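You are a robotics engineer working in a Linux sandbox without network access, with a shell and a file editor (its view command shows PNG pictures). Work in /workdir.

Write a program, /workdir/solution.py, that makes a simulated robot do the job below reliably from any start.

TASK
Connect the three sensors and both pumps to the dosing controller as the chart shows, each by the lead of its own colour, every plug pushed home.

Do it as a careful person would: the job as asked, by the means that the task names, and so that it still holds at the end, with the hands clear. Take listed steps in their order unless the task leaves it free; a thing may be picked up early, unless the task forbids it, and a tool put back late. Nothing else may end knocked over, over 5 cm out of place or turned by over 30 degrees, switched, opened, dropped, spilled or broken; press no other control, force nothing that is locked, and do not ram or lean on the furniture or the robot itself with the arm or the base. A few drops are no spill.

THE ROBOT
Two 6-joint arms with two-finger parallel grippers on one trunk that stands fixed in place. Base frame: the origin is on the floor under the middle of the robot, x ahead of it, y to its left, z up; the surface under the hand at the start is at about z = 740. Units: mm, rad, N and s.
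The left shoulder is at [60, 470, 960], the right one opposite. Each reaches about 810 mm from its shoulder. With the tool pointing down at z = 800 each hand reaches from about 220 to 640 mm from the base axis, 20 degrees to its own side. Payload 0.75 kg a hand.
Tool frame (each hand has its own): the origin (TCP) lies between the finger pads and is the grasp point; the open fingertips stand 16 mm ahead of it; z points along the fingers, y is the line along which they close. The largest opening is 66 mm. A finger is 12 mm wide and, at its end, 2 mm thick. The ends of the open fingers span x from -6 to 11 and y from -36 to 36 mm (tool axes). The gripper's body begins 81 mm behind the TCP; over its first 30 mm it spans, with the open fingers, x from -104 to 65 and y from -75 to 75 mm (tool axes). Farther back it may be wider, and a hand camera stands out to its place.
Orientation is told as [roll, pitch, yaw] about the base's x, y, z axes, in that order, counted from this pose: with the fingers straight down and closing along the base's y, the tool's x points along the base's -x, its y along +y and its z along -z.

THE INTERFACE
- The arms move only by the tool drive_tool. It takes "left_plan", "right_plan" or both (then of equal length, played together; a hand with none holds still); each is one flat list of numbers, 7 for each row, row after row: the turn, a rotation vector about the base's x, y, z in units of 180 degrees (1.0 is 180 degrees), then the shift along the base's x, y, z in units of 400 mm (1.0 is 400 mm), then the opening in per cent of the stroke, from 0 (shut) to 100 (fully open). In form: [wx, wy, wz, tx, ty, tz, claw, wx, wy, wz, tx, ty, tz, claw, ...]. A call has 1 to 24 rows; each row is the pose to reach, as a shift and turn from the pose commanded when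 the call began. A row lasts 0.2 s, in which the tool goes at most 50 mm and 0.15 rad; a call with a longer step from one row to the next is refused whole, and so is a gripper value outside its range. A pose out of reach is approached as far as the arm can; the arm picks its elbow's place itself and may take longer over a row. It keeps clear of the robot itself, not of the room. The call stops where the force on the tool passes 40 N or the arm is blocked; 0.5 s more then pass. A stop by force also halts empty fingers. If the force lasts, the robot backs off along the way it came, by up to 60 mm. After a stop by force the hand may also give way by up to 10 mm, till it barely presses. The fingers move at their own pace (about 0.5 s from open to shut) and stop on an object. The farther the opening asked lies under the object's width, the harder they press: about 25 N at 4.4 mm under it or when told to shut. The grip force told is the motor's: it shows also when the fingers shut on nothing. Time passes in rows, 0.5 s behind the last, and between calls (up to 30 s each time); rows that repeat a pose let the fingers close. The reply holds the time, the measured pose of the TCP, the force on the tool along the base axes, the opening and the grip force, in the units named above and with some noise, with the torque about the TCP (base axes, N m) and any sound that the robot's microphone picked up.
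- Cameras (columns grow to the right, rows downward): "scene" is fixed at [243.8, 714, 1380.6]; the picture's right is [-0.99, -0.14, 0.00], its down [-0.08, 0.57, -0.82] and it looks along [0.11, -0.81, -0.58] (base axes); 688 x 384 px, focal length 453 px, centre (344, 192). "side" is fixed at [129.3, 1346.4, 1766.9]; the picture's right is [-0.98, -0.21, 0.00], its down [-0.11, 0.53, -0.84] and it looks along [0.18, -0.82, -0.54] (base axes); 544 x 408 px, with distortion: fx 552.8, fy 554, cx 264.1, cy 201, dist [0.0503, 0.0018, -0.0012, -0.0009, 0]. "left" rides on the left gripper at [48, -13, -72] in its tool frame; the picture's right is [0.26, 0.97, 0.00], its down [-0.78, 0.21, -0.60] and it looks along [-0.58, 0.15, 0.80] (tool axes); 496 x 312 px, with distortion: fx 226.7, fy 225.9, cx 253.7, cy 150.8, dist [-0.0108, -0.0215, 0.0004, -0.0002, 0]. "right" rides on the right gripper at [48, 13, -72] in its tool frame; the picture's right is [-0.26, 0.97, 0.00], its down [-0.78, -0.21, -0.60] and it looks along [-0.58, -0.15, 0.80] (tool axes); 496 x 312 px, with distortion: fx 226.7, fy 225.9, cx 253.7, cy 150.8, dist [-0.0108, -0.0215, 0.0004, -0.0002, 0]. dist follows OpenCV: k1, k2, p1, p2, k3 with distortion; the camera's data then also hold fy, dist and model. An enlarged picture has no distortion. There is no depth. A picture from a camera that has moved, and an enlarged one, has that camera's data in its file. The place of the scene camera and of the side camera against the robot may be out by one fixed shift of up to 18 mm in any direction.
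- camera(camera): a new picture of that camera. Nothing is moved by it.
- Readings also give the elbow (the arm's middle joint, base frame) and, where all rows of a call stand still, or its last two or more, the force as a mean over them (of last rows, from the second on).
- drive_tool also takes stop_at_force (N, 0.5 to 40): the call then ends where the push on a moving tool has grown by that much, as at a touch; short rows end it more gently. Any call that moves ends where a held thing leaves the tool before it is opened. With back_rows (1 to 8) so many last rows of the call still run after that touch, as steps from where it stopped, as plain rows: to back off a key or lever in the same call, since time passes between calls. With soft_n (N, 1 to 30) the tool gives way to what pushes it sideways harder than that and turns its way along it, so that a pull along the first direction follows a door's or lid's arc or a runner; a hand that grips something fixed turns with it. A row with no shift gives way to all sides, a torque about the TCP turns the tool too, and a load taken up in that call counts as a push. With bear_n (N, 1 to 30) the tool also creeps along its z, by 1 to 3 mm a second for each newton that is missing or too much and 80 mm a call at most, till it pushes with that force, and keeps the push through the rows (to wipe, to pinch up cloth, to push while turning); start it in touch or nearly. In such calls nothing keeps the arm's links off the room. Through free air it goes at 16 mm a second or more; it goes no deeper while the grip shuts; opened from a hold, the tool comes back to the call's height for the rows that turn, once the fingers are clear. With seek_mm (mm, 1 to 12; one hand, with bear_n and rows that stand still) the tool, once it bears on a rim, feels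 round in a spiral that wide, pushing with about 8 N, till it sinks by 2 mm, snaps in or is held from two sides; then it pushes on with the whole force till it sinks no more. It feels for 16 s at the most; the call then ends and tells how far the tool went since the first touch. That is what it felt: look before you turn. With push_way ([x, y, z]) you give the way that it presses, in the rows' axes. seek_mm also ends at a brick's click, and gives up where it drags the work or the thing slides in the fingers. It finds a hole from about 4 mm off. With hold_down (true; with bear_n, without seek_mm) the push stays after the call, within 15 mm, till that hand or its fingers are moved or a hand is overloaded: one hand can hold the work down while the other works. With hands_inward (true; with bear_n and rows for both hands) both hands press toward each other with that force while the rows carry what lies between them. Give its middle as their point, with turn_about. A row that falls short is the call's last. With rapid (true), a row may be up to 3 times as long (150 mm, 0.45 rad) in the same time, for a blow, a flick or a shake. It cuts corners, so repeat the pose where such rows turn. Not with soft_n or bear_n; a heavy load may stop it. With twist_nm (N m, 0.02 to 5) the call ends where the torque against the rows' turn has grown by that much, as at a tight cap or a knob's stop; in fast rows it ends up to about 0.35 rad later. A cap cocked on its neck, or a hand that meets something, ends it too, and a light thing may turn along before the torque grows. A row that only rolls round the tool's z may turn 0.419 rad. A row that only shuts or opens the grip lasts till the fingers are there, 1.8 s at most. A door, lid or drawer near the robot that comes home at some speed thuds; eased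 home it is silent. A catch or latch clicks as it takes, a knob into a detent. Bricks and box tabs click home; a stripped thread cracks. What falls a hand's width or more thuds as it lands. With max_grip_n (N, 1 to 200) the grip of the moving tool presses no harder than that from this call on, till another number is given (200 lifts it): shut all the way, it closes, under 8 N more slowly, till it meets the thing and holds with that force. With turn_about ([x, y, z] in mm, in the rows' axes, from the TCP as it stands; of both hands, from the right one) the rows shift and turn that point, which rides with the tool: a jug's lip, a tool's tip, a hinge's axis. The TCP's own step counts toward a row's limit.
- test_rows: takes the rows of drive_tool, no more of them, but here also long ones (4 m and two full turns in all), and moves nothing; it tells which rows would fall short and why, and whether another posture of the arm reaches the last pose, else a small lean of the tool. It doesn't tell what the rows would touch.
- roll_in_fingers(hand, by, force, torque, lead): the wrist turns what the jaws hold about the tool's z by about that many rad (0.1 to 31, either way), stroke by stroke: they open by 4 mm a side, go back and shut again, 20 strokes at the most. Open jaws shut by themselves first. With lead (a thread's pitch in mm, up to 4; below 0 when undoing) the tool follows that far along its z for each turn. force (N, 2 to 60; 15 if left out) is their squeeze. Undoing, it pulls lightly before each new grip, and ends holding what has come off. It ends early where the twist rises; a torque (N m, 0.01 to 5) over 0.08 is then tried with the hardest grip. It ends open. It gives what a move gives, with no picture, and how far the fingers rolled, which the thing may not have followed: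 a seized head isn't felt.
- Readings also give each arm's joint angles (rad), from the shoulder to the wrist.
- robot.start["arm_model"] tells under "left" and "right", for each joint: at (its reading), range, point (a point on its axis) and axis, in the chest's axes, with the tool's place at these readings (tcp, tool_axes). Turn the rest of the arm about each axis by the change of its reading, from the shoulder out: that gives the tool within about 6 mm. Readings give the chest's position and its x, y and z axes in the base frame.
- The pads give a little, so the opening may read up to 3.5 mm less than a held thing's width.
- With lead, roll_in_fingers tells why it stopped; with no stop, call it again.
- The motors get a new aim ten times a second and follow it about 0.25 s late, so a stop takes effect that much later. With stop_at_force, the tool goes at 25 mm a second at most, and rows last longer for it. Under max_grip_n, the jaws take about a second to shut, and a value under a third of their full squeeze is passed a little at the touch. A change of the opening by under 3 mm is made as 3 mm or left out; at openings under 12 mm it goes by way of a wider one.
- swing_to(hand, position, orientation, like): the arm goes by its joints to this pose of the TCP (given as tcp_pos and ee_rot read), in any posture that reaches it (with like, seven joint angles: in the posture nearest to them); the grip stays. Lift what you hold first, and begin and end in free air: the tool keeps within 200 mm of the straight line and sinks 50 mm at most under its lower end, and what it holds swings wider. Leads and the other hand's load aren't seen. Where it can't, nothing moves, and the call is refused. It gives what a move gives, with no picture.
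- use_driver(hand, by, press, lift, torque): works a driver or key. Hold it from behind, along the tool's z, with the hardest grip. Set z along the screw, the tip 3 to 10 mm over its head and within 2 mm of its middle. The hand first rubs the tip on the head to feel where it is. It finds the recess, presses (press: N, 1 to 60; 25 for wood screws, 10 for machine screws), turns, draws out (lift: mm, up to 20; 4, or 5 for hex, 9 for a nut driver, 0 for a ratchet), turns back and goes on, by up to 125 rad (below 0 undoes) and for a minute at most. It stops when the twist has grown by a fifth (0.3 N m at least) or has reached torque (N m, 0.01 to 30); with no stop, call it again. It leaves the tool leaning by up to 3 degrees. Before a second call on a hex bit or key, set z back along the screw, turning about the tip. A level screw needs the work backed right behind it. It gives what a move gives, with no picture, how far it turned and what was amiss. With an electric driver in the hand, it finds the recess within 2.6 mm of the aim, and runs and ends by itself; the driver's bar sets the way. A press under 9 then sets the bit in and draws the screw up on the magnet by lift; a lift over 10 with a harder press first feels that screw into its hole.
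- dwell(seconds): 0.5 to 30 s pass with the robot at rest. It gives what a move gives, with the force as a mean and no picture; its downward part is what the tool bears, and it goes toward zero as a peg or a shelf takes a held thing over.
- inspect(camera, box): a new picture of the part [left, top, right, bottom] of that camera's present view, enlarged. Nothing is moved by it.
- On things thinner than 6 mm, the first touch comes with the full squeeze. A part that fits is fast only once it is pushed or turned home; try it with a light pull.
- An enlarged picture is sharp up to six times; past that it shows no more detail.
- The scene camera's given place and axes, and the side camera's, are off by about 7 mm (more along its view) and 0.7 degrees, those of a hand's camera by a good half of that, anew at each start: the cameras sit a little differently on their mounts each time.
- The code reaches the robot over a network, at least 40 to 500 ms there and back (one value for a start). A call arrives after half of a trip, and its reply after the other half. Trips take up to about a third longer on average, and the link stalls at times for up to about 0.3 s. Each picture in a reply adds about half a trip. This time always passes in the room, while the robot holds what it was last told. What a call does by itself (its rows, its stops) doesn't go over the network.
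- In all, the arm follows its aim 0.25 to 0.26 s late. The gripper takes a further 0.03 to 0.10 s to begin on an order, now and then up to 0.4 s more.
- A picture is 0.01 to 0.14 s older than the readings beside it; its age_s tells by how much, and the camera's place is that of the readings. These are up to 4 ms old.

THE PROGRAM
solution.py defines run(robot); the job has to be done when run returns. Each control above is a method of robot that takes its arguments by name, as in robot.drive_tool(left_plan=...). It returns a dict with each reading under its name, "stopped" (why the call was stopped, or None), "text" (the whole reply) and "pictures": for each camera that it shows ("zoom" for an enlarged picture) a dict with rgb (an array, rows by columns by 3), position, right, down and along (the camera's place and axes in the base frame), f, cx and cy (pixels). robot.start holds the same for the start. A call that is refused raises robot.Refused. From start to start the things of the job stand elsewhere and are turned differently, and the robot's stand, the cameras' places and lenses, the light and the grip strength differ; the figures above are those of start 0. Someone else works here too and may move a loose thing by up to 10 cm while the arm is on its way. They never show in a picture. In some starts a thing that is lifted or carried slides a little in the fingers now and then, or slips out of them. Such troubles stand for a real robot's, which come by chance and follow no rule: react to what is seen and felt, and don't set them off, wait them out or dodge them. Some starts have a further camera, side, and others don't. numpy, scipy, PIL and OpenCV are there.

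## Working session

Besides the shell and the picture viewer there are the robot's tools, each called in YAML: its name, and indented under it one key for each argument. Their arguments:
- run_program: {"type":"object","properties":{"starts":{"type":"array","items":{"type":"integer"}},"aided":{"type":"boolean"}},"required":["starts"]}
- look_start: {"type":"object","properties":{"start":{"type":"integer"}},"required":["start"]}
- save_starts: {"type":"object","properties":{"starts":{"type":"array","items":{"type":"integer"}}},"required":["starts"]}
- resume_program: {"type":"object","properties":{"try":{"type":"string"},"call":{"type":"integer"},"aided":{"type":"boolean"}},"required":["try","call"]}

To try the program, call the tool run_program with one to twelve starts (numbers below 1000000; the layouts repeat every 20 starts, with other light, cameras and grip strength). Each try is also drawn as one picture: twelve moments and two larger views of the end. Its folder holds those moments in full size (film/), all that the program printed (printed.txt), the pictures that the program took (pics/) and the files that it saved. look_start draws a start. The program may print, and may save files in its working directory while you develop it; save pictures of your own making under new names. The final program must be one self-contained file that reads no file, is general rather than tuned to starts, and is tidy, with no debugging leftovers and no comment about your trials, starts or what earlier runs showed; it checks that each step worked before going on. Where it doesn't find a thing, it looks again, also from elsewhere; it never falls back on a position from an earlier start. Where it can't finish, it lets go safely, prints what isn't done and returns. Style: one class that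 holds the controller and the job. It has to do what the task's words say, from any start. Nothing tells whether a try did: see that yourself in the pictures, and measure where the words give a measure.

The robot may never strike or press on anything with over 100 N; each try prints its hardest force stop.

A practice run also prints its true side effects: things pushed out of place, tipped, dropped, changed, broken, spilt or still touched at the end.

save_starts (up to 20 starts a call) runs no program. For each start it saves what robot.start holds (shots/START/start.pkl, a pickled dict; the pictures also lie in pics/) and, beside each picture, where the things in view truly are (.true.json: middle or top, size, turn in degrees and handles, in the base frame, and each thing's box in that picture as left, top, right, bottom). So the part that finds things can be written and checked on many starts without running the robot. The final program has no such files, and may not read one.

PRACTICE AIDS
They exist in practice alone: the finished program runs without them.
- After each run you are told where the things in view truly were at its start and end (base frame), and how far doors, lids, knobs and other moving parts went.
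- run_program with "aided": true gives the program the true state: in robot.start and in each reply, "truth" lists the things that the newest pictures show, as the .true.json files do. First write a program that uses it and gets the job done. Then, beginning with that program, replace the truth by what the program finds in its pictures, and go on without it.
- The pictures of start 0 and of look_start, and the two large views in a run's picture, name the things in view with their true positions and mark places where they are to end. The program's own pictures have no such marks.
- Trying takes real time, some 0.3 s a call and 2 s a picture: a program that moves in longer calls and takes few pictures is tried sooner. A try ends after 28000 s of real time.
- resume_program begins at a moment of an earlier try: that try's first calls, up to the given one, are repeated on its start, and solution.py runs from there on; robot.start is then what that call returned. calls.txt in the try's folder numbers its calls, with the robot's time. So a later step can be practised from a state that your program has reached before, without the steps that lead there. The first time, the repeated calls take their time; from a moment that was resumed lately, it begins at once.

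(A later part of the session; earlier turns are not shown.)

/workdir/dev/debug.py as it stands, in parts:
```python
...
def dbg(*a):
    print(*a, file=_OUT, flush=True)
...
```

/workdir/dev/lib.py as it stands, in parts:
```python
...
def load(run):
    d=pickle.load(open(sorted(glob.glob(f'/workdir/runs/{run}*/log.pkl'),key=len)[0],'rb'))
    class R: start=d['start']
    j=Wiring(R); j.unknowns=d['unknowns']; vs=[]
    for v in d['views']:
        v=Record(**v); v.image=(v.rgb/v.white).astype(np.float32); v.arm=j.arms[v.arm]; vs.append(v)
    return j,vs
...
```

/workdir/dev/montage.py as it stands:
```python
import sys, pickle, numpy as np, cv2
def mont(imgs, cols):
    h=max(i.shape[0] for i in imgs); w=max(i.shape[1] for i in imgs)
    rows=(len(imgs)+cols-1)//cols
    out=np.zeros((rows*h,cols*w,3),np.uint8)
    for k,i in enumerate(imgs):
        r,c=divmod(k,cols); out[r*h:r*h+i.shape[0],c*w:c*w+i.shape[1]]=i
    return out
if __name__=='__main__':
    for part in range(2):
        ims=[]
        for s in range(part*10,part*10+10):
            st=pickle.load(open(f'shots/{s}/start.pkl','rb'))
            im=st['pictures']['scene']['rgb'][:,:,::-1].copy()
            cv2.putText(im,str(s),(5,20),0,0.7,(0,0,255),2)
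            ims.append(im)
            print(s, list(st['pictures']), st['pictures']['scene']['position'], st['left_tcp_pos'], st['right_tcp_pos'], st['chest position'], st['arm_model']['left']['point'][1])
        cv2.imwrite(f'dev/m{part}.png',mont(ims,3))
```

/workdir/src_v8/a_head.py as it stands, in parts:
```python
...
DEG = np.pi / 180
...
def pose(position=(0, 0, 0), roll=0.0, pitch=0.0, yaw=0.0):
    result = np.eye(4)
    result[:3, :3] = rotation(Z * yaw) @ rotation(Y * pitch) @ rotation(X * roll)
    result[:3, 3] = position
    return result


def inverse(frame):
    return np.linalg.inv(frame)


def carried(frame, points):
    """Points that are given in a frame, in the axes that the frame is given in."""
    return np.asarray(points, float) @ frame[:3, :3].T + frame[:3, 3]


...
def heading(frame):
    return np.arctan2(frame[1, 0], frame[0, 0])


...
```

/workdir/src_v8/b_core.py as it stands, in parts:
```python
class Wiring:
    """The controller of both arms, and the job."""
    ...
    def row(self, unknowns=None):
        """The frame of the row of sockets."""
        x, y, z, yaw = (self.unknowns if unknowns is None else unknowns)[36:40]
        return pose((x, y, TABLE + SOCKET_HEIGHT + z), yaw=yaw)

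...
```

```bash
cd /workdir && ls runs | tail -30; cat dev/debug.py | head -120; cat dev/pics.py; ls runs/052_start70119 runs/052_start70119/film; cat runs/052_start70119/printed.txt; cat runs/052_start5019/printed.txt
```

```text
047_start139
048_start136
049_start147
050_start179
051_start5000
051_start5001
051_start5002
051_start5003
051_start5004
051_start5005
051_start5006
051_start5007
051_start5008
051_start5009
051_start5010
051_start5011
052_start5012
052_start5013
052_start5014
052_start5015
052_start5016
052_start5017
052_start5018
052_start5019
052_start70101
052_start70106
052_start70118
052_start70119
053_start5019
053_start70119


# ================================================================ development hooks
import pickle, time, copy, traceback, os
np.set_printoptions(suppress=True, precision=1, linewidth=200)
LOG = []; DRIVES = []; STATES = {}; _T0 = time.time(); _OUT = open("dbg.txt", "w")
def dbg(*a):
    print(*a, file=_OUT, flush=True)
def _wrap(name, after=None, before=None):
    if not hasattr(Wiring, name): return
    old = getattr(Wiring, name)
    def new(self, *a, **k):
        if before: before(self, *a, **k)
        try: r = old(self, *a, **k)
        except RuntimeError as e:
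            if not hasattr(e, "told"): e.told = 1; dbg(f"XX c{self.robot._n} t{self.reply['t']} {name}: {e}")
            raise
        if after: after(self, r, *a, **k)
        return r
    new.__name__ = name; setattr(Wiring, name, new)
def _look(self, view, arm, box=None):
    view.n = len(LOG); view.t = self.reply.get("t"); view.call = self.robot._n; view.truth = self.reply.get("truth")
    view.unknowns = self.unknowns.copy(); view.held = arm.held; view.kind = traceback.extract_stack()[-3].name
    if view.kind == "look_at": view.kind = traceback.extract_stack()[-4].name
    LOG.append(view)
_wrap("look", _look)
def _key(k): return k[0][:2] + k[1][0]
def _rings(self, seen, view, **k):
    d = change_between(self.true_tool(view.arm, view.joints), view.tool); view.seen = seen; view.unknowns = self.unknowns.copy()
    dbg(f"  rings v{view.n}", {_key(k): v for k, v in seen.items()}, "local", d[:3], d[3:] / DEG, "row", self.unknowns[36:39], round(self.unknowns[39] / DEG, 2))
_wrap("sight_rings", _rings)
def _move(self, r, arm, tool, *a, **k):
    d = change_between(tool, self.true_tool(arm))
    dbg(f"    move {arm.name} c{self.robot._n} t{self.reply['t']} to", tool[:3, 3], "err", d[:3], d[3:] / DEG, "F", self.reply[arm.name + "_ft_force"], "via" * bool(k.get("via") or len(a) > 1 and a[1]))
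_wrap("move", _move)
def _drive(self, r, arm, path, **k):
    DRIVES.append(dict(call=self.robot._n, arm=arm.name, joints=arm.joints.copy(), command=arm.command.copy(), lag=arm.lag.copy(), options=k, reply={a: b for a, b in self.reply.items() if a != 'pictures'}))
    extra = [l for l in self.reply["text"].split("\n") if not l.startswith(("t:", "left", "right", "chest", "stops so far", "hardest"))]
    if extra: dbg(f"  !! c{self.robot._n} t{self.reply['t']}", extra)
_wrap("drive", _drive)
def _plug(p): return f"{p.colour[:2]}({p.pose[0,3]:.0f},{p.pose[1,3]:.0f},{p.pose[2,3]:.0f} h{heading(p.pose)/DEG:.0f} q{p.quality:.2f} c{p.crowding:.1f}{'C' * bool(getattr(p, 'covered', 0))}{'*' * p.fresh})"
_wrap("note_plugs", lambda s, r, v: dbg(f"  table v{v.n}", *map(_plug, s.loose)))
_wrap("calibrate_mount", lambda s, r, arm, v: dbg("mount", arm.name, r, s.unknowns[arm.slots][12:15]))
_wrap("calibrate", lambda s, r, arm: dbg("calibrated", arm.name, s.unknowns[arm.slots][:12] / DEG, s.unknowns[arm.slots][12:15]))
_wrap("choose", lambda s, p: dbg(f"PLAN c{s.robot._n} t{s.reply['t']}", _key(p.key), p.arm and p.arm.name, _plug(p.plug), p.arm and f"lean {p.lean} tilt {p.tilt} cost {p.cost:.1f}"), lambda s: snap(s))
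_wrap("close_look", lambda s, r, p: (setattr(LOG[-1], "plug", p.plug.pose), dbg(f"  close v{LOG[-1].n}", _plug(p.plug), p.plug.shift, p.plug.opening)))
_wrap("set_opening", lambda s, w, arm, o, *a: dbg(f"  jaws {o} -> {w}", s.reply[arm.name + "_grasp_force"]))
_caught = other_lead_caught
def other_lead_caught(view, *a):
    r = _caught(view, *a)
    if r: dbg(f" CAUGHT v{view.n}")
    return r
_cord_shift = cord_shift
def cord_shift(far, near, *a):
    r = _cord_shift(far, near, *a); dbg(f"  cord shift v{near.n}", r); return r
_FIT = []; _fit_plug = fit_plug
def fit_plug(*a, **k):
    r = _fit_plug(*a, **k); _FIT.append(r); return r
def _held(s, r, arm, colour, v):
    d = inverse(v.held) @ arm.held; v.plug = v.tool @ arm.held; v.colour = colour
    dbg(f"  held v{v.n} q{max(f[1] for f in _FIT):.2f} n{len(_FIT)} change", d[:3, 3], rotation_vector(d[:3, :3]) / DEG)
_wrap("measure_held", _held, lambda *a: _FIT.clear())
_wrap("push_home", lambda s, r, *a: dbg("  PUSH", r), lambda s, arm, target, aim: dbg("  push from", s.tip_of(arm, target), "aim", aim))
_wrap("press", lambda s, r, arm, target, tip, force, guided: dbg(f"   press c{s.robot._n} f{force:.0f}{'g' * guided} want", np.array(tip), "tip", s.tip_of(arm, target), "F", s.reply[arm.name + "_ft_force"]))
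_wrap("insert", None, lambda s, arm, key, roll: (snap(s), dbg(f" INSERT c{s.robot._n}", _key(key), "roll", roll)))
def _home(s, r, arm, key):
    v = LOG[-1]; p, q = max(_FIT, key=lambda f: f[1]); v.plug = p; d = inverse(s.seated(s.socket(key), key[0], s.plugged.get(key, 0), PIN[key[0]])) @ p
    dbg(f" HOME v{v.n}", _key(key), r if r is None else round(r, 1), f"q{q:.2f} ring {getattr(v, 'seen', {}).get(key)}", d[:3, 3], rotation_vector(d[:3, :3]) / DEG)
_wrap("gap_seen", _home, lambda *a: _FIT.clear())
for _n in ("pick", "connect", "go_round", "let_go", "prepare", "check", "next_plug", "release", "put_back"): _wrap(_n)
_wrap("rock", None, lambda s, *a: dbg(f" ROCK c{s.robot._n}"))
_wrap("shed_cord", None, lambda s, *a: dbg(f" SHED c{s.robot._n}"))
_wrap("lay_down", None, lambda s, arm, key: dbg(f" LAY c{s.robot._n}", _key(key)))
_wrap("put_right", None, lambda s, key, gap, anew: dbg(f" AGAIN c{s.robot._n}", _key(key), round(gap, 1), "ANEW" * anew))
_wrap("tug", None, lambda s, p: dbg(f" TUG c{s.robot._n}", _plug(p)))
_wrap("tug_goal", lambda s, g, arm, p, tool, length: dbg("  tug", arm.name, tool[:3, 3], "to", g[:3, 3], "length", length))
_wrap("check_all", None, lambda s: (snap(s), dbg(f"CHECK c{s.robot._n} t{s.reply['t']}")))
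def snap(j):
    d = {k: v for k, v in vars(j).items() if k not in ("robot", "prepare")}
    d["reply"] = {k: v for k, v in j.reply.items() if k != "pictures"}
    d["table_views"] = [Record(**{**vars(v), "image": np.zeros(v.image.shape[:2] + (0,)), "cords": v.cords.astype(np.uint8)}) for v in j.table_views]
    import zlib; STATES[j.robot._n] = zlib.compress(pickle.dumps(d))
def restore(robot, run, call):
    import glob, zlib
    states, start = pickle.load(open(glob.glob(f"/workdir/runs/{run}*/states.pkl")[0], "rb"))
    class Proxy:
        def __getattr__(self, k): return getattr(robot, k)
    p = Proxy(); p.start = start
    j = Wiring(p); vars(j).update(pickle.loads(zlib.decompress(states[call])))
    assert abs(j.reply["t"] - robot.start["t"]) < 0.7, (j.reply["t"], robot.start["t"], "resume from the snapshot's number less one")
    if not isinstance(j.failed_grips, list): j.failed_grips = []
    for q in j.loose:
        if not hasattr(q, "eye"): q.fresh = False
    for v in j.table_views: v.cords = v.cords.astype(np.float32)
    return j
def save(job):
    out = []
    for v in LOG:
        d = dict(vars(v)); d["rgb"] = np.clip(v.image * v.arm.white + 0.5, 0, 255).astype(np.uint8); d["white"] = v.arm.white; d["arm"] = v.arm.name; del d["image"]; d.pop("cords", 0); out.append(d)
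    pickle.dump(dict(views=out, start={k: v for k, v in job.robot.start.items()}, unknowns=job.unknowns, drives=DRIVES), open("log.pkl", "wb"))
    pickle.dump((STATES, job.robot.start), open("states.pkl", "wb"))
    dbg("END plugged", len(job.plugged), "setbacks", dict(+job.setbacks), "calls", job.robot._n, "t", job.reply["t"], "wall", round(time.time() - _T0), "cpu", round(time.process_time()))
RESUME = None
def run(robot):
    resumed = RESUME and robot.start["t"] > 1
    job = restore(robot, *RESUME) if resumed else Wiring(robot)
    if resumed: job.prepare = lambda *a: None
    try: job.run()
    except Exception: dbg(traceback.format_exc()); raise
    finally: vars(job).pop("prepare", 0); save(job)
import sys,glob,cv2,numpy as np
sys.path.insert(0,'dev')
from montage import mont
run,a,b=sys.argv[1],int(sys.argv[2]),int(sys.argv[3]); step=int(sys.argv[4]) if len(sys.argv)>4 else 1
fs=sorted(glob.glob(f'runs/{run}/pics/*zoom*.png'),key=lambda f:int(f.split('/')[-1].split('_')[0]))[a:b:step]
ims=[]
for k,f in enumerate(fs):
    im=cv2.resize(cv2.imread(f),(310,195),interpolation=cv2.INTER_AREA); cv2.putText(im,f'{a+k*step} '+f.split('/')[-1][:4],(3,14),0,0.5,(0,0,255)); ims.append(im)
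cv2.imwrite('dev/m.png',mont(ims,5))
runs/052_start70119:
calls.txt
film
film.png
pics
printed.txt
solution.py

runs/052_start70119/film:
00_0s.png
01_49s.png
02_87s.png
03_144s.png
04_231s.png
05_362s.png
06_499s.png
07_692s.png
08_859s.png
09_1057s.png
10_1240s.png
11_1508s.png
connect: the fingers hold 2.0 mm, not a plug
connect: the cord can't be gripped
connect: the cord can't be gripped
next plug: the arm did not get there
check: the plug is not in its socket
connect: the cord can't be gripped
connect: the cord can't be gripped
tug: the cord can't be gripped
tug: the cord can't be gripped
tug: the cord can't be gripped
tug: the cord can't be gripped
connect: the plug is no longer where it was
connect: the plug is no longer where it was
tug: the cord can't be gripped
connect: the plug is no longer where it was
connect: the plug is no longer where it was
tug: the cord can't be gripped
tug: the cord can't be gripped
connect: the plug is no longer where it was
connect: the plug is no longer where it was
tug: the cord can't be gripped
tug: the cord can't be gripped
tug: the cord can't be gripped
tug: the cord can't be gripped
connect: the plug does not lie as it seemed to
connect: the plug is no longer where it was
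tug: the cord can't be gripped
tug: the cord can't be gripped
connect: the plug is no longer where it was
tug: the cord can't be gripped
tug: the cord can't be gripped
connect: the plug is no longer where it was
check: the plug can't be made out between the fingers
not done: the purple lead is not home in the ENZYME pump
not done: the purple lead is not home in the controller
connect: the fingers hold 2.0 mm, not a plug
tug: the cord can't be gripped
tug: the cord can't be gripped
tug: the cord can't be gripped
tug: the cord can't be gripped
tug: the cord can't be gripped
connect: the plug is no longer where it was
tug: the cord can't be gripped
tug: the cord can't be gripped
tug: the cord can't be gripped
connect: there is no place to lay the plug down
put back: there is no place to lay the plug down
all ten plugs are home
```

```bash
cd /workdir && cat src/b_core.py
```

```text
class Wiring:
    """The controller of both arms, and the job."""

    # Unknowns of one arm: joint offsets, joint sag, the camera's shift and turn on its mount.
    ARM_SPREAD = np.r_[np.array([1.2, 1, 1, 2, 2, 2, 0.01, 0.5, 0.5, 0.7, 0.7, 0.01]) * DEG,
                       [5.0] * 3, [0.4 * DEG] * 3]
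    ROW_SPREAD = np.array([100, 100, 1.5, 8 * DEG])
    VIEW_SPREAD = np.r_[[0.8] * 3, [0.2 * DEG] * 3]
    # The joints: half the band in which friction holds them, and their stiffness (N mm / rad).
    FRICTION = np.array([5, 14, 9, 7, 6, 9]) * 1e-3
    STIFFNESS = np.array([270, 450, 410, 80, 140, 36]) * 1e3

    def __init__(self, robot):
        self.robot = robot
        self.reply = robot.start
        self.arms = {name: self.new_arm(name, index) for index, name in enumerate(SIDE)}
        self.unknowns = np.zeros(40)
        self.covariance = np.diag(np.r_[self.ARM_SPREAD, self.ARM_SPREAD, self.ROW_SPREAD] ** 2)
        self.row_found = self.clicked = False
        self.plugged = {}
        self.loose = []
        self.table_views = []
        self.vain_searches = self.jolts = 0
        self.setbacks, self.snags, self.tugs = Counter(), Counter(), Counter()
        self.failed_grips, self.tugged_at = [], []
        self.pushed_again = set()

    def new_arm(self, name, index):
        """All that is known of one arm: its model, its camera, its posture and what it holds."""
        start = self.robot.start
        model, chest = start["arm_model"][name], np.array(start["chest position"])
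        axes = np.array(model["axis"], float)[JOINTS]
        lowest, highest = np.array(model["range"])[JOINTS].T
        home = pose(chest + model["tcp"])
        left, _, right = np.linalg.svd(np.array(model["tool_axes"]).T)
        home[:3, :3] = left @ right
        arm = Record(name=name, side=SIDE[name], slots=slice(18 * index, 18 * index + 18), home=home,
                     at=np.array(model["at"])[JOINTS], points=np.array(model["point"])[JOINTS] + chest,
                     middle=(highest + lowest) / 2, travel=(highest - lowest) / 2,
                     axes=axes / np.linalg.norm(axes, axis=1, keepdims=True),
                     white=white_of(start["pictures"][name]["rgb"]),
                     opening=STROKE, working=True, held=None)
        arm.mount = inverse(self.read_pose(arm)) @ self.camera_pose(start["pictures"][name])
        arm.joints = backward(arm, self.read_pose(arm))
        arm.command = arm.joints.copy()
        arm.lag = np.c_[np.zeros(6), self.FRICTION]
        arm.lag_covariance = np.array([np.diag([0.02, 0.5 * f]) ** 2 for f in self.FRICTION])
        return arm

    # ------------------------------------------------------------ where things truly are

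    def read_pose(self, arm):
        return pose(self.reply[arm.name + "_tcp_pos"], *self.reply[arm.name + "_ee_rot"]) @ FINGERS_DOWN

    def width(self, arm):
        return self.reply[arm.name + "_grip_width"]

    def force(self, arm):
        return np.array(self.reply[arm.name + "_ft_force"])

    @staticmethod
    def camera_pose(picture):
        camera = pose(picture["position"])
        left, _, right = np.linalg.svd(np.c_[picture["right"], picture["down"], picture["along"]])
        camera[:3, :3] = left @ right
        return camera

    @staticmethod
    def load(arm, joints):
        """The lever of the hand's weight about each joint, in half metres."""
        weight = pose((0, 0, -130))
        return -jacobian(lambda q: forward(arm, q) @ weight, joints)[2] / 500

    @staticmethod
    def joint_errors(arm, load, unknowns):
        own = unknowns[arm.slots]
        return own[:6] + own[6:12] * load

    def true_tool(self, arm, joints=None):
        """Where the tool truly is when the joints read these angles, or the present ones."""
        joints = arm.joints if joints is None else joints
        return forward(arm, joints + self.joint_errors(arm, self.load(arm, joints), self.unknowns))

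    def joints_for(self, arm, tool):
        """What the joints read when the tool is truly at this pose."""
        joints = backward(arm, tool)
        if joints is None:
            raise RuntimeError("a pose is out of reach")
        return joints - self.joint_errors(arm, self.load(arm, joints), self.unknowns)

    @staticmethod
    def true_mount(arm, unknowns):
        return nudged(arm.mount, unknowns[arm.slots][12:])

    def row(self, unknowns=None):
        """The frame of the row of sockets."""
        x, y, z, yaw = (self.unknowns if unknowns is None else unknowns)[36:40]
        return pose((x, y, TABLE + SOCKET_HEIGHT + z), yaw=yaw)

    def socket(self, key):
        return self.row() @ pose(Y * SOCKETS[key])

    def look(self, arm, box=None):
        """A picture from a hand's camera, of the whole view or of a box in it."""
        height, width = self.robot.start["pictures"][arm.name]["rgb"].shape[:2]
        box = [0, 0, width, height] if box is None else box
        picture = self.robot.inspect(camera=arm.name, box=[float(edge) for edge in box])["pictures"]["zoom"]
        joints = backward(arm, self.camera_pose(picture) @ inverse(arm.mount))
        view = Record(arm=arm, image=(picture["rgb"] / arm.white).astype(np.float32), f=picture["f"],
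                      centre=np.array([picture["cx"], picture["cy"]]),
                      joints=arm.joints if joints is None else joints)
        self.place_view(view, self.true_tool(arm, view.joints))
        return view

    def place_view(self, view, tool):
        view.tool = tool
        view.camera = tool @ self.true_mount(view.arm, self.unknowns)

    def look_at(self, arm, point, zoom):
        """An enlarged picture round a point that is given in the tool frame."""
        start = self.robot.start["pictures"][arm.name]
        size = np.array(start["rgb"].shape[1::-1], float)
        lens = Record(camera=self.true_mount(arm, self.unknowns), f=start["f"],
                      centre=np.array([start["cx"], start["cy"]]))
        corner = np.clip(project(lens, point) - size / zoom / 2, 0, size - size / zoom)
        return self.look(arm, np.r_[corner, corner + size / zoom])

    def calibrate_mount(self, arm, views):
        """Finds where the camera sits on the hand from where it sees the open fingertips."""
        corners = fingertip_rays(views)
        if corners is None:
            return False
        width = self.width(arm)
        slopes, errors = [], []
        for side, ray in zip((-1, 1), corners):
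            across = np.linalg.svd(ray[None])[2][1:]
            slopes.append(across)
            errors.append(across @ ([TIP_CORNER[0], side * width / 2, TIP_CORNER[1]] - arm.mount[:3, 3]))
        slopes, errors = np.vstack(slopes), np.concatenate(errors)
        shift = np.linalg.lstsq(slopes, errors, rcond=None)[0]
        if np.abs(slopes @ shift - errors).max() > 1.0 or np.linalg.norm(shift) > 20:
            return False
        slots = np.arange(12, 15) + arm.slots.start
        self.unknowns[slots] = shift
        self.covariance[slots, slots] = 0.7 ** 2
        return True

    def match_rings(self, view):
        """Whole rings in the view, as (socket, pixel); the first time, this also places the row."""
        rings = [ring for ring in whole_rings(view) if abs(ring[2][2] - TABLE - SOCKET_HEIGHT) < 40]

        def matches(row, gate):
            pairs = {}
            for (colour, pixel, place), key in itertools.product(rings, SOCKETS):
                gap = np.linalg.norm(carried(row, Y * SOCKETS[key]) - place)
                if key[0] == colour and gap < pairs.get(key, (gate,))[0]:
                    pairs[key] = (gap, pixel)
            return pairs

        if self.row_found:
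            return {key: pixel for key, (_, pixel) in matches(self.row(), 45).items()}
        best = (0, None, {})
        for (colour, _, place), key, yaw in itertools.product(rings, SOCKETS, np.arange(-30, 31, 3) * DEG):
            if key[0] == colour:
                row = pose(place, yaw=yaw) @ pose(-Y * SOCKETS[key])
                pairs = matches(row, 22)
                score = sum(1 - gap / 44 for gap, _ in pairs.values())
                if score > best[0]:
                    best = (score, row, pairs)
        _, row, pairs = best
        if len(pairs) < 4:
            return {}
        self.unknowns[[36, 37, 39]] = row[0, 3], row[1, 3], heading(row)
        self.row_found = True
        return {key: pixel for key, (_, pixel) in pairs.items()}

    def sight_rings(self, view, rough=False, learn=True):
        """Fits the view to the socket rings in it, and tells how many points of each it saw.

        With learn, the arm's calibration and the place of the row are updated as well.
        """
        centres = self.match_rings(view) if rough else {}
        if not self.row_found or (rough and not centres):
            return {}
        arm, load = view.arm, self.load(view.arm, view.joints)

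        def camera_in_row(state):
            tool = forward(arm, view.joints + self.joint_errors(arm, load, state))
            return nudged(inverse(self.row(state)) @ tool @ self.true_mount(arm, state), state[40:])

        prior = np.r_[self.unknowns, np.zeros(6)]
        information = np.diag(np.r_[np.zeros(40), self.VIEW_SPREAD ** -2])
        information[:40, :40] = np.linalg.inv(self.covariance)
        state, seen, total = prior.copy(), {}, information
        chain = jacobian(camera_in_row, state)
        local = Record(**vars(view))
        for reach in [0, 0] * rough + [4.0, 2.0, 1.2]:
            local.camera = camera_in_row(state)
            if reach:
                sockets = {key: pose(Y * y) for key, y in SOCKETS.items()
                           if in_picture(local, project(local, Y * y), -60) and scale_at(local, Y * y) > 0.7}
                arcs = {key: ring_arcs(local, key[0], socket, reach) for key, socket in sockets.items()}
            else:
                arcs = {key: (np.tile(Y * SOCKETS[key], (2, 1)), np.eye(2), np.tile(pixel, (2, 1)))
                        for key, pixel in centres.items()}
            seen = {key: len(arc[0]) for key, arc in arcs.items() if len(arc[0])}
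            if not seen:
                return {}
            points, normals, pixels = (np.vstack(part) for part in zip(*arcs.values()))
            errors = ((pixels - project(local, points)) * normals).sum(1)
            slopes = -edge_slopes(local, points, normals, local.camera[:3, 3]) @ chain
            scale = scale_at(local, points.mean(0))
            tolerance = max(0.6, reach * scale / 4) if reach else 30.0
            step, total = robust_step(slopes, errors, information, state - prior, tolerance, 0.6 + 0.15 * scale)
            state += step
        if np.median(np.abs(errors - slopes @ step)) > 0.4 + 0.15 * scale:
            return {}
        if learn:
            self.unknowns, self.covariance = state[:40], np.linalg.inv(total)[:40, :40]
        self.place_view(view, self.row() @ camera_in_row(state) @ inverse(self.true_mount(arm, self.unknowns)))
        return seen

    # ------------------------------------------------------------ moving

    def drive(self, arm, path):
        """Sends commanded poses as rows of one call; tells whether the arm followed them to the end."""
        start = forward(arm, arm.command)
        rows = []
        for tool in path:
            change = change_between(start, tool)
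            rows += [*change[3:] / np.pi, *change[:3] / 400, 100 * arm.opening / STROKE]
        self.reply = self.robot.drive_tool(**{arm.name + "_plan": [float(x) for x in rows]})
        self.clicked |= "snap" in self.reply["text"] or "click" in self.reply["text"]
        joints = backward(arm, self.read_pose(arm))
        arm.joints = np.array(self.reply[arm.name + "_joint angles"])[JOINTS] if joints is None else joints
        command = backward(arm, path[-1])
        astray = np.linalg.norm(change_between(path[-1], self.read_pose(arm)) * [1, 1, 1, 200, 200, 200]) > 80
        followed = not (astray or self.reply["stopped"])
        if not followed or command is None:
            command = arm.joints + arm.lag[:, 0]
            arm.lag_covariance[:, 0, 0] += 0.02 ** 2
        arm.command = arm.joints + wrapped(command - arm.joints)
        return followed

    @staticmethod
    def path_between(arm, first, last, stride):
        """Poses on a straight line between two postures; the tool turns as the joints would turn it."""
        start, end = forward(arm, first), forward(arm, last)
        count = max(1, int(np.ceil(np.linalg.norm(end[:3, 3] - start[:3, 3]) / stride)))
        while True:
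            shares = np.arange(1, count + 1)[:, None] / count
            path = [forward(arm, joints) for joints in first + (last - first) * shares]
            for tool, position in zip(path, start[:3, 3] + (end[:3, 3] - start[:3, 3]) * shares):
                wrist = position - tool[:3, 2] * WRIST - arm.points[1]
                tool[:3, 3] = position - wrist * max(0, 1 - FULL_STRETCH / np.linalg.norm(wrist))
            steps = np.array([change_between(a, b) for a, b in zip([start] + path, path)])
            shift, turn = np.linalg.norm(steps.reshape(-1, 2, 3), axis=2).max(0)
            if shift < 48 and turn < 0.13:
                return path
            count += 1 + count // 8

    def learn_lag(self, arm, before, asked):
        """Updates, for each joint, the middle and the width of the band in which friction holds it."""
        moved, lag = arm.joints - before, arm.command - arm.joints
        distance = np.linalg.norm(moved)
        arm.lag_covariance += np.diag([0.001 + 0.015 * distance, 0.0003 + 0.002 * distance]) ** 2
        for joint in range(6):
            slope = np.array([1.0, np.sign(asked[joint])])
            surprise = lag[joint] - slope @ arm.lag[joint]
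            if slope[1] and (moved[joint] * slope[1] > 0.003 or surprise * slope[1] > 0):
                spread = arm.lag_covariance[joint] @ slope
                gain = spread / (slope @ spread + 0.001 ** 2)
                arm.lag[joint] += gain * surprise
                arm.lag_covariance[joint] -= np.outer(gain, spread)
        arm.lag[:, 1] = np.clip(arm.lag[:, 1], 0.2 * self.FRICTION, 3 * self.FRICTION)

    @staticmethod
    def command_for(arm, joints, start):
        """The command that brings the joints to these angles against their friction."""
        asked = joints - start
        asked[np.abs(asked) < 0.0007] = 0
        middle, width = arm.lag.T
        resting = np.clip(arm.command, joints + middle - 0.6 * width, joints + middle + 0.6 * width)
        return np.where(asked == 0, resting, joints + middle + np.sign(asked) * width), asked

    def move(self, arm, tool, stride=35.0, via=(), may_spin=False):
        """Takes the tool to a true pose in one go; unless it may spin round, the wrist stops at its limit."""
        before = arm.joints
        postures = [before] + [self.joints_for(arm, waypoint) for waypoint in (*via, tool)]
        for last, joints in zip(postures, postures[1:]):
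            if not may_spin and abs(joints[5] - last[5]) > np.pi:
                joints[5] = np.copysign(arm.travel[5] - JOINT_MARGIN, last[5])
        command, asked = self.command_for(arm, postures[-1], postures[-2])
        commands = [arm.command] + [joints + arm.lag[:, 0] for joints in postures[1:-1]] + [command]
        path = [row for first, last in zip(commands, commands[1:])
                for row in self.path_between(arm, first, last, stride)]
        path.append(path[-1])
        for first in range(0, len(path), 21):
            if not self.drive(arm, path[first:first + 21]):
                self.jolts += 1
                raise RuntimeError(self.reply["stopped"] or "the arm did not get there")
        if not via:
            self.learn_lag(arm, before, asked)

    def miss(self, arm, tool):
        return tool[:3, 3] - self.true_tool(arm)[:3, 3]

    def servo(self, arm, tool, tolerance, stride=35.0, tries=4):
        """Moves to a true pose, and again until the tool is within the tolerance of it."""
        for _ in range(tries):
            self.move(arm, tool, stride)
            if np.linalg.norm(self.miss(arm, tool)) < tolerance:
                break

    def set_opening(self, arm, opening):
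        """Opens or shuts the fingers where they stand; gives the width that they reach."""
        arm.opening = opening
        for _ in range(2):
            if self.drive(arm, [forward(arm, arm.command)] * 3):
                break
        return self.width(arm)
```

View /workdir/runs/052_start70119/film.png

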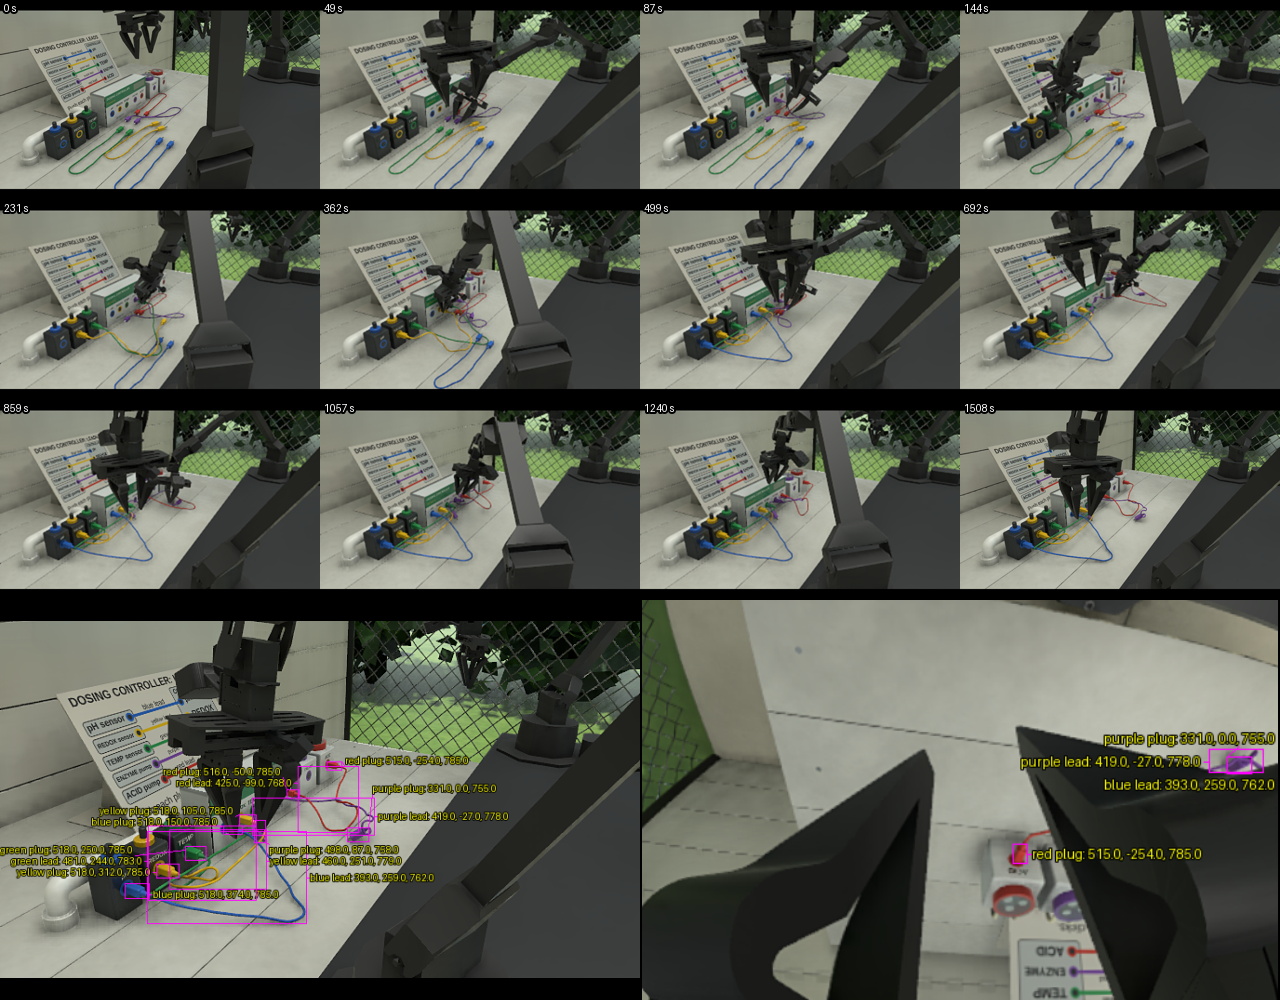

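```bash
cd /workdir && python3 dev/pics.py 052_start70119 8 48 1; ls runs/ | grep -E "19$|39$|59$|79$|99$"; grep -hE "table|PLAN|XX|TUG|LAY|CAUGHT" runs/053_start70119/dbg.txt | cut -c1-260 | head -30
```

```text
019_start19
032_start59
038_start119
044_start139
045_start179
046_start179
047_start139
050_start179
052_start5019
052_start70119
053_start5019
053_start70119
  table v7 bl(316,163,746 h-92 q0.99 c0.0*) bl(275,164,746 h-92 q0.83 c0.0*) ye(349,87,746 h-120 q0.99 c0.0*) ye(383,66,746 h-121 q0.99 c0.0) gr(473,163,746 h-90 q1.00 c0.0*) gr(433,164,747 h-91 q1.00 c0.3*) pu(452,83,746 h92 q0.96 c0.0*) re(452,12,746 h96 q0.
  table v14 bl(316,163,746 h-92 q0.99 c0.0*) bl(275,164,746 h-92 q0.83 c0.0*) ye(349,87,746 h-120 q0.99 c0.0*) ye(388,77,747 h-120 q0.94 c0.0) gr(473,163,746 h-90 q1.00 c0.0*) gr(433,164,747 h-91 q1.00 c0.3*) pu(452,83,746 h92 q0.96 c0.0*) pu(496,94,747 h93 q0
PLAN c33 t42.4 rec right re(457,22,746 h97 q1.00 c0.0*) lean -16 tilt 27 cost 2.9
  table v21 bl(321,171,746 h-90 q0.83 c0.0*) bl(275,164,746 h-92 q0.83 c0.0) ye(391,75,746 h-120 q0.96 c0.0*) ye(356,95,747 h-120 q0.77 c0.0*) gr(433,164,747 h-91 q1.00 c0.3) gr(483,172,747 h-116 q0.51 c0.0C) pu(461,93,745 h92 q1.00 c0.0*) pu(500,94,746 h91 q0
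PLAN c65 t84.1 red right re(500,26,747 h86 q0.92 c0.0*) lean -32 tilt 22 cost 8.3
  table v28 bl(321,171,746 h-90 q0.83 c0.0) bl(275,164,746 h-92 q0.83 c0.0) ye(391,76,746 h-121 q0.99 c0.0*) ye(357,96,747 h-121 q0.87 c0.0*) gr(480,174,746 h-91 q0.97 c0.0) gr(439,175,746 h-91 q0.92 c0.6) pu(460,95,745 h93 q0.99 c0.0*) pu(500,97,744 h93 q0.97
  table v29 bl(321,171,746 h-90 q0.83 c0.0) bl(275,164,746 h-92 q0.83 c0.0) ye(391,76,746 h-121 q0.99 c0.0*) ye(357,96,747 h-121 q0.87 c0.0*) gr(478,173,747 h-90 q1.00 c0.0*) gr(437,172,746 h-91 q0.99 c0.6*) pu(460,95,745 h93 q0.99 c0.0*) pu(500,97,744 h93 q0.
PLAN c101 t138.6 grd left gr(478,173,747 h-90 q1.00 c0.0*) lean 16 tilt 22 cost 4.3
  table v36 bl(321,171,746 h-90 q0.83 c0.0) bl(275,164,746 h-92 q0.83 c0.0) ye(391,76,746 h-121 q0.99 c0.0*) ye(357,96,747 h-121 q0.94 c0.0*) gr(439,175,746 h-91 q0.93 c0.6) pu(500,97,744 h93 q1.00 c0.0*) pu(459,95,745 h94 q1.00 c0.0*)
PLAN c132 t178.9 puc left pu(459,95,745 h94 q1.00 c0.0*) lean -16 tilt 22 cost 8.1
  table v43 bl(280,169,746 h-89 q0.96 c0.0*) bl(320,168,745 h-90 q0.95 c0.0*) ye(389,74,746 h-120 q1.00 c0.0*) ye(354,94,746 h-121 q0.78 c0.0C*) gr(439,175,746 h-91 q0.93 c0.6) pu(500,97,744 h93 q1.00 c0.0)
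PLAN c167 t226.2 yed left ye(389,74,746 h-120 q1.00 c0.0*) lean 0 tilt 22 cost 0.8
  table v50 bl(281,168,746 h-91 q1.00 c0.0*) bl(320,168,746 h-91 q1.00 c0.0*) ye(354,94,746 h-121 q0.78 c0.0C) gr(438,172,747 h-90 q1.00 c0.0*) pu(500,97,744 h93 q1.00 c0.0)
PLAN c199 t267.9 grc left gr(438,172,747 h-90 q1.00 c0.0*) lean 0 tilt 27 cost 1.3
  table v57 bl(280,167,745 h-92 q1.00 c0.0*) bl(320,166,746 h-91 q0.81 c0.1*) ye(354,94,746 h-121 q0.78 c0.0C) pu(500,97,744 h93 q1.00 c0.0)
PLAN c234 t314.8 bld left bl(320,166,746 h-91 q0.81 c0.1*) lean 0 tilt 22 cost 2.1
  table v64 bl(281,175,746 h-87 q1.00 c0.3*) ye(354,94,746 h-121 q0.78 c0.0C) pu(497,91,747 h92 q0.48 c0.0C)
PLAN c266 t354.7 blc left bl(281,175,746 h-87 q1.00 c0.3*) lean -8 tilt 22 cost 0.6
  table v71 ye(354,94,746 h-121 q0.78 c0.0C) pu(498,97,744 h94 q0.96 c0.0*)
PLAN c300 t400.0 pud left pu(498,97,744 h94 q0.96 c0.0*) lean -24 tilt -12 cost 18.8
 LAY c311 pud
```

View /workdir/dev/m.png

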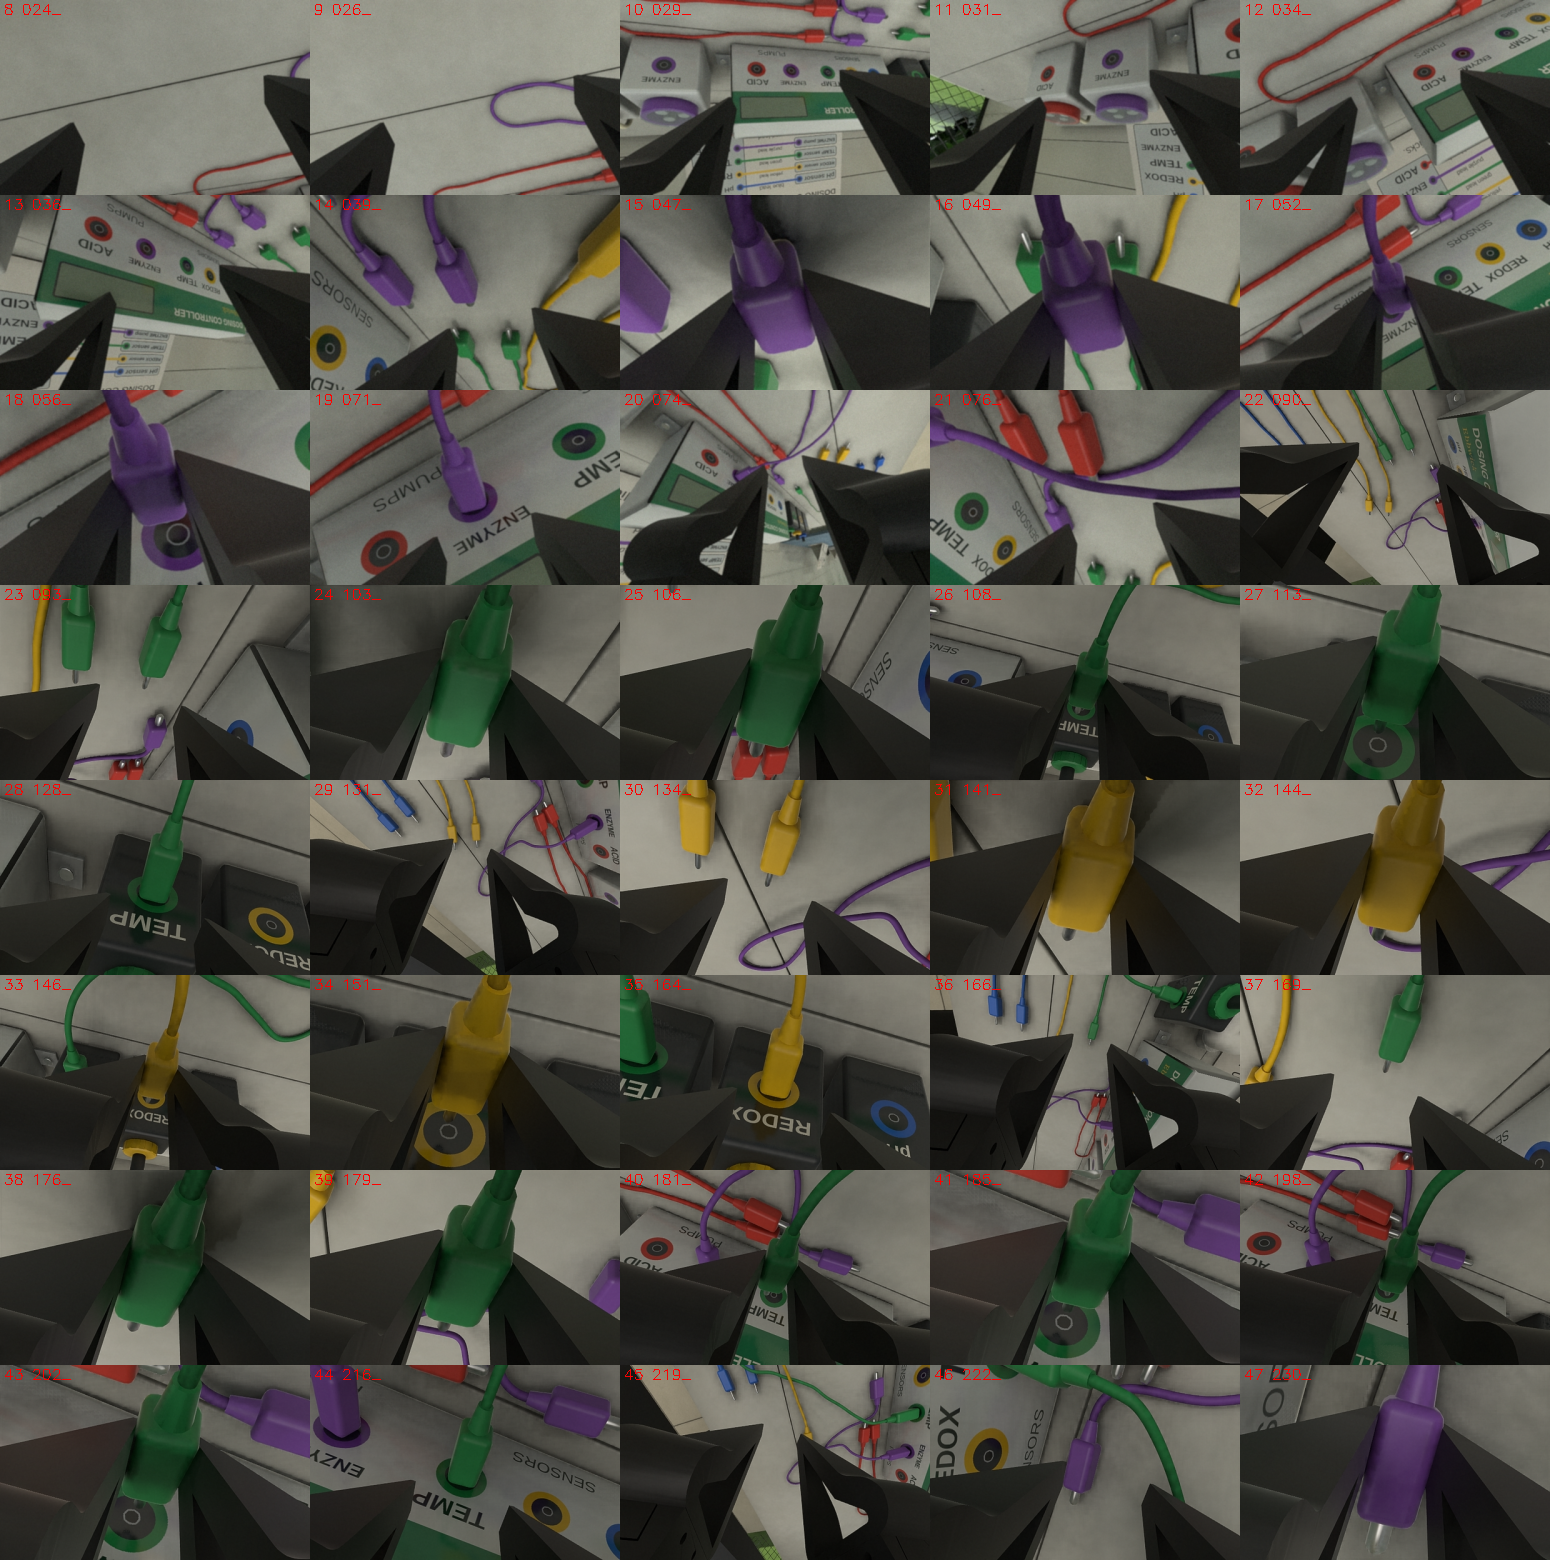

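```bash
cd /workdir && cat dev/lib.py; cat dev/s.sh; ls shots | tr '\n' ' ' | cut -c1-400; python3 - <<'E'
import json,glob
f=sorted(glob.glob('shots/219/pics/*.true.json'))
print(f); d=json.load(open(f[0])); print(str(d)[:1200])
E
```

```text
import pickle, sys, glob, numpy as np, cv2
sys.path.insert(0,'/workdir/dev')
from montage import mont
exec(open('/workdir/src/a_head.py').read()+open('/workdir/src/b_core.py').read()+open('/workdir/src/c_job.py').read())
np.set_printoptions(suppress=True, precision=2, linewidth=200)
def load(run):
    d=pickle.load(open(sorted(glob.glob(f'/workdir/runs/{run}*/log.pkl'),key=len)[0],'rb'))
    class R: start=d['start']
    j=Wiring(R); j.unknowns=d['unknowns']; vs=[]
    for v in d['views']:
        v=Record(**v); v.image=(v.rgb/v.white).astype(np.float32); v.arm=j.arms[v.arm]; vs.append(v)
    return j,vs
def canvas(v,k=2,gain=1.0):
    im=np.clip(v.image*200*gain,0,255).astype(np.uint8)[...,::-1]
    return cv2.resize(im,None,fx=k,fy=k,interpolation=cv2.INTER_CUBIC)
def dots(im,v,pts,col=(0,0,255),k=2,r=1):
    for p in np.atleast_2d(project(v,pts)):
        cv2.circle(im,(int(round((p[0]+.5)*k-.5)),int(round((p[1]+.5)*k-.5))),r,col,-1)
#!/bin/bash
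python3 /workdir/dev/sum.py $1 | sed 's/the force on the tool passed its limi[^]]*//g' | cut -c1-330 | grep -vE '^c[0-9]+ \w+ \w \([^)]*\) l\S+ t\S+ \$\S+( w1[0-9.]+)? P[0-9]+\+ (gap|...)=-?0\.[0-9]$' | grep -v '^$' | grep -vE '^CHECK c[0-9]+ t\S+( ...=-?0\.[0-9]){10}$'
0 1 10 11 12 13 14 15 16 17 18 19 2 20 200 201 202 203 204 205 206 207 208 209 210 211 212 213 214 215 216 217 218 219 220 221 222 223 224 225 226 227 228 229 230 231 232 233 234 235 236 237 238 239 240 241 242 243 244 245 246 247 248 249 250 251 252 253 254 255 256 257 258 259 260 261 262 263 264 265 266 267 268 269 270 271 272 273 274 275 276 277 278 279 3 38 39 4 40 41 42 43 44 45 46 47 48 49 5
['shots/219/pics/000_left.true.json', 'shots/219/pics/000_right.true.json', 'shots/219/pics/000_scene.true.json', 'shots/219/pics/000_side.true.json']
{'time_s': 0.0, 'things': [{'name': 'blue lead', 'centre': [304.0, 308.0, 743.0], 'corners': [[293.0, 411.0, 742.0], [282.0, 194.0, 747.0], [322.0, 193.0, 747.0], [321.0, 407.0, 742.0]], 'top_z': 747.0, 'box': [171, -97, 348, -38]}, {'name': 'blue plug', 'centre': [282.0, 170.0, 747.0], 'size': [14.0, 14.0, 52.0], 'yaw': -117.0, 'tilt': 90, 'foot_top_z': [740.0, 754.0]}, {'name': 'blue plug', 'centre': [322.0, 169.0, 747.0], 'size': [14.0, 14.0, 52.0], 'yaw': -88.0, 'tilt': 90, 'foot_top_z': [740.0, 754.0], 'box': [143, -97, 176, -85]}, {'name': 'yellow lead', 'centre': [405.0, 217.0, 743.0], 'corners': [[367.0, 116.0, 747.0], [401.0, 96.0, 747.0], [431.0, 311.0, 742.0], [398.0, 315.0, 742.0]], 'top_z': 747.0, 'box': [95, -71, 255, 28]}, {'name': 'yellow plug', 'centre': [355.0, 96.0, 747.0], 'size': [14.0, 14.0, 52.0], 'yaw': -82.0, 'tilt': 90, 'foot_top_z': [740.0, 754.0], 'box': [82, -91, 120, -57]}, {'name': 'yellow plug', 'centre': [389.0, 76.0, 747.0], 'size':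 [14.0, 14.0, 52.0], 'yaw': 74.0, 'tilt': 90, 'foot_top_z': [740.0, 754.0], 'box': [65, -69, 106, -32]}, {'name': 'green lead', 'centre': [458.0, 312.0, 743.0], 'corners': [[441.0, 412.0, 742.0], [438.0, 197.0, 747.0], [
```

```bash
cd /workdir && cat > dev/t_states.py <<'E'
exec(open('/workdir/dev/lib.py').read())
import zlib, os
def states_of(run):
    states,start=pickle.load(open(run+'/states.pkl','rb'))
    for call in sorted(states):
        class R: pass
        R.start=start
        j=Wiring(R); vars(j).update(pickle.loads(zlib.decompress(states[call])))
        for v in j.table_views: v.cords=v.cords.astype(np.float32)
        yield call,j
def plan_calls(run):
    import re
    return [int(m) for m in re.findall(r'^PLAN c(\d+)',open(run+'/dbg.txt').read(),re.M)]
E
cat > dev/t50.py <<'E'
exec(open('/workdir/dev/t_states.py').read())
seen={}
for run in sorted(glob.glob('runs/04[045]_start*')+glob.glob('runs/03[78]_start*')):
    s=int(run.split('start')[1]); 
    if s%20 in seen: continue
    call,j=next(states_of(run))
    seen[s%20]=(run,len(j.loose),[(p.colour[:2],*np.round(carried(inverse(j.row()),p.pose[:3,3])[:2]).astype(int).tolist(),int(heading(p.pose)/DEG)) for p in j.loose if carried(inverse(j.row()),p.pose[:3,3])[0]>-115])
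for k in sorted(seen): print(k,*seen[k])
E
python3 dev/t50.py
```

```text
0 runs/037_start100 10 [('gr', -52, 57, -63), ('gr', -90, 40, -65), ('re', -50, -168, 80), ('re', -90, -162, 79)]
1 runs/037_start101 10 [('gr', -81, 52, -124), ('gr', -48, 29, -124)]
2 runs/037_start102 10 [('gr', -95, 7, -74), ('gr', -56, 18, -73), ('re', -85, -79, 114), ('re', -48, -62, 114)]
3 runs/037_start103 10 [('gr', -41, 62, -82), ('gr', -81, 57, -81), ('re', -76, -45, 53), ('re', -108, -21, 53)]
4 runs/037_start104 10 [('gr', -98, 9, -126), ('gr', -65, -18, -125), ('pu', -96, -159, 86), ('pu', -56, -161, 82), ('re', -83, -93, 91)]
5 runs/037_start105 10 [('gr', -79, -23, -109)]
6 runs/037_start106 10 [('bl', -76, 144, -93), ('gr', -79, -6, -103), ('gr', -45, -17, -55)]
7 runs/037_start107 10 [('gr', -66, 47, -82), ('gr', -105, 41, -82), ('re', -75, -150, 57), ('re', -110, -129, 57)]
8 runs/037_start108 10 [('gr', -91, 38, -95), ('gr', -53, 43, -98), ('re', -46, -77, 108), ('re', -84, -89, 108)]
9 runs/037_start109 10 [('gr', -51, 42, -61), ('gr', -83, 19, -60), ('re', -30, -137, 65), ('re', -66, -120, 63)]
10 runs/037_start110 10 [('gr', -73, 85, -121), ('gr', -107, 107, -121), ('re', -80, -42, 126), ('re', -49, -19, 124)]
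11 runs/037_start111 10 [('ye', -102, -6, -108), ('gr', -72, 85, -85), ('gr', -112, 82, -86), ('re', -77, -147, 106), ('re', -37, -137, 107)]
12 runs/038_start112 10 [('gr', -78, 22, -67), ('re', -85, -93, 59)]
13 runs/038_start113 10 [('gr', -87, 117, -116), ('gr', -50, 99, -116), ('re', -79, -35, 67), ('re', -42, -51, 71)]
14 runs/038_start114 10 [('gr', -57, 5, -82), ('gr', -97, 1, -82), ('re', -91, -146, 69)]
15 runs/038_start115 10 [('gr', -89, 43, -124), ('gr', -56, 21, -123), ('re', -114, -52, 86)]
16 runs/038_start116 10 [('ye', -79, -5, -85), ('gr', -93, 138, -103), ('gr', -54, 129, -104), ('re', -67, -163, 65), ('re', -31, -179, 65)]
17 runs/038_start117 10 [('gr', -31, 43, -98), ('gr', -74, 42, -86), ('re', -46, -57, 124), ('re', -79, -80, 124)]
18 runs/038_start118 10 [('gr', -85, 46, -78), ('re', -36, -161, 119), ('re', -71, -182, 116)]
19 runs/038_start119 10 [('gr', -97, 110, -90), ('gr', -57, 109, -90), ('pu', -77, 28, 91), ('pu', -37, 31, -87), ('re', -69, -35, 95), ('re', -29, -29, 94)]
```

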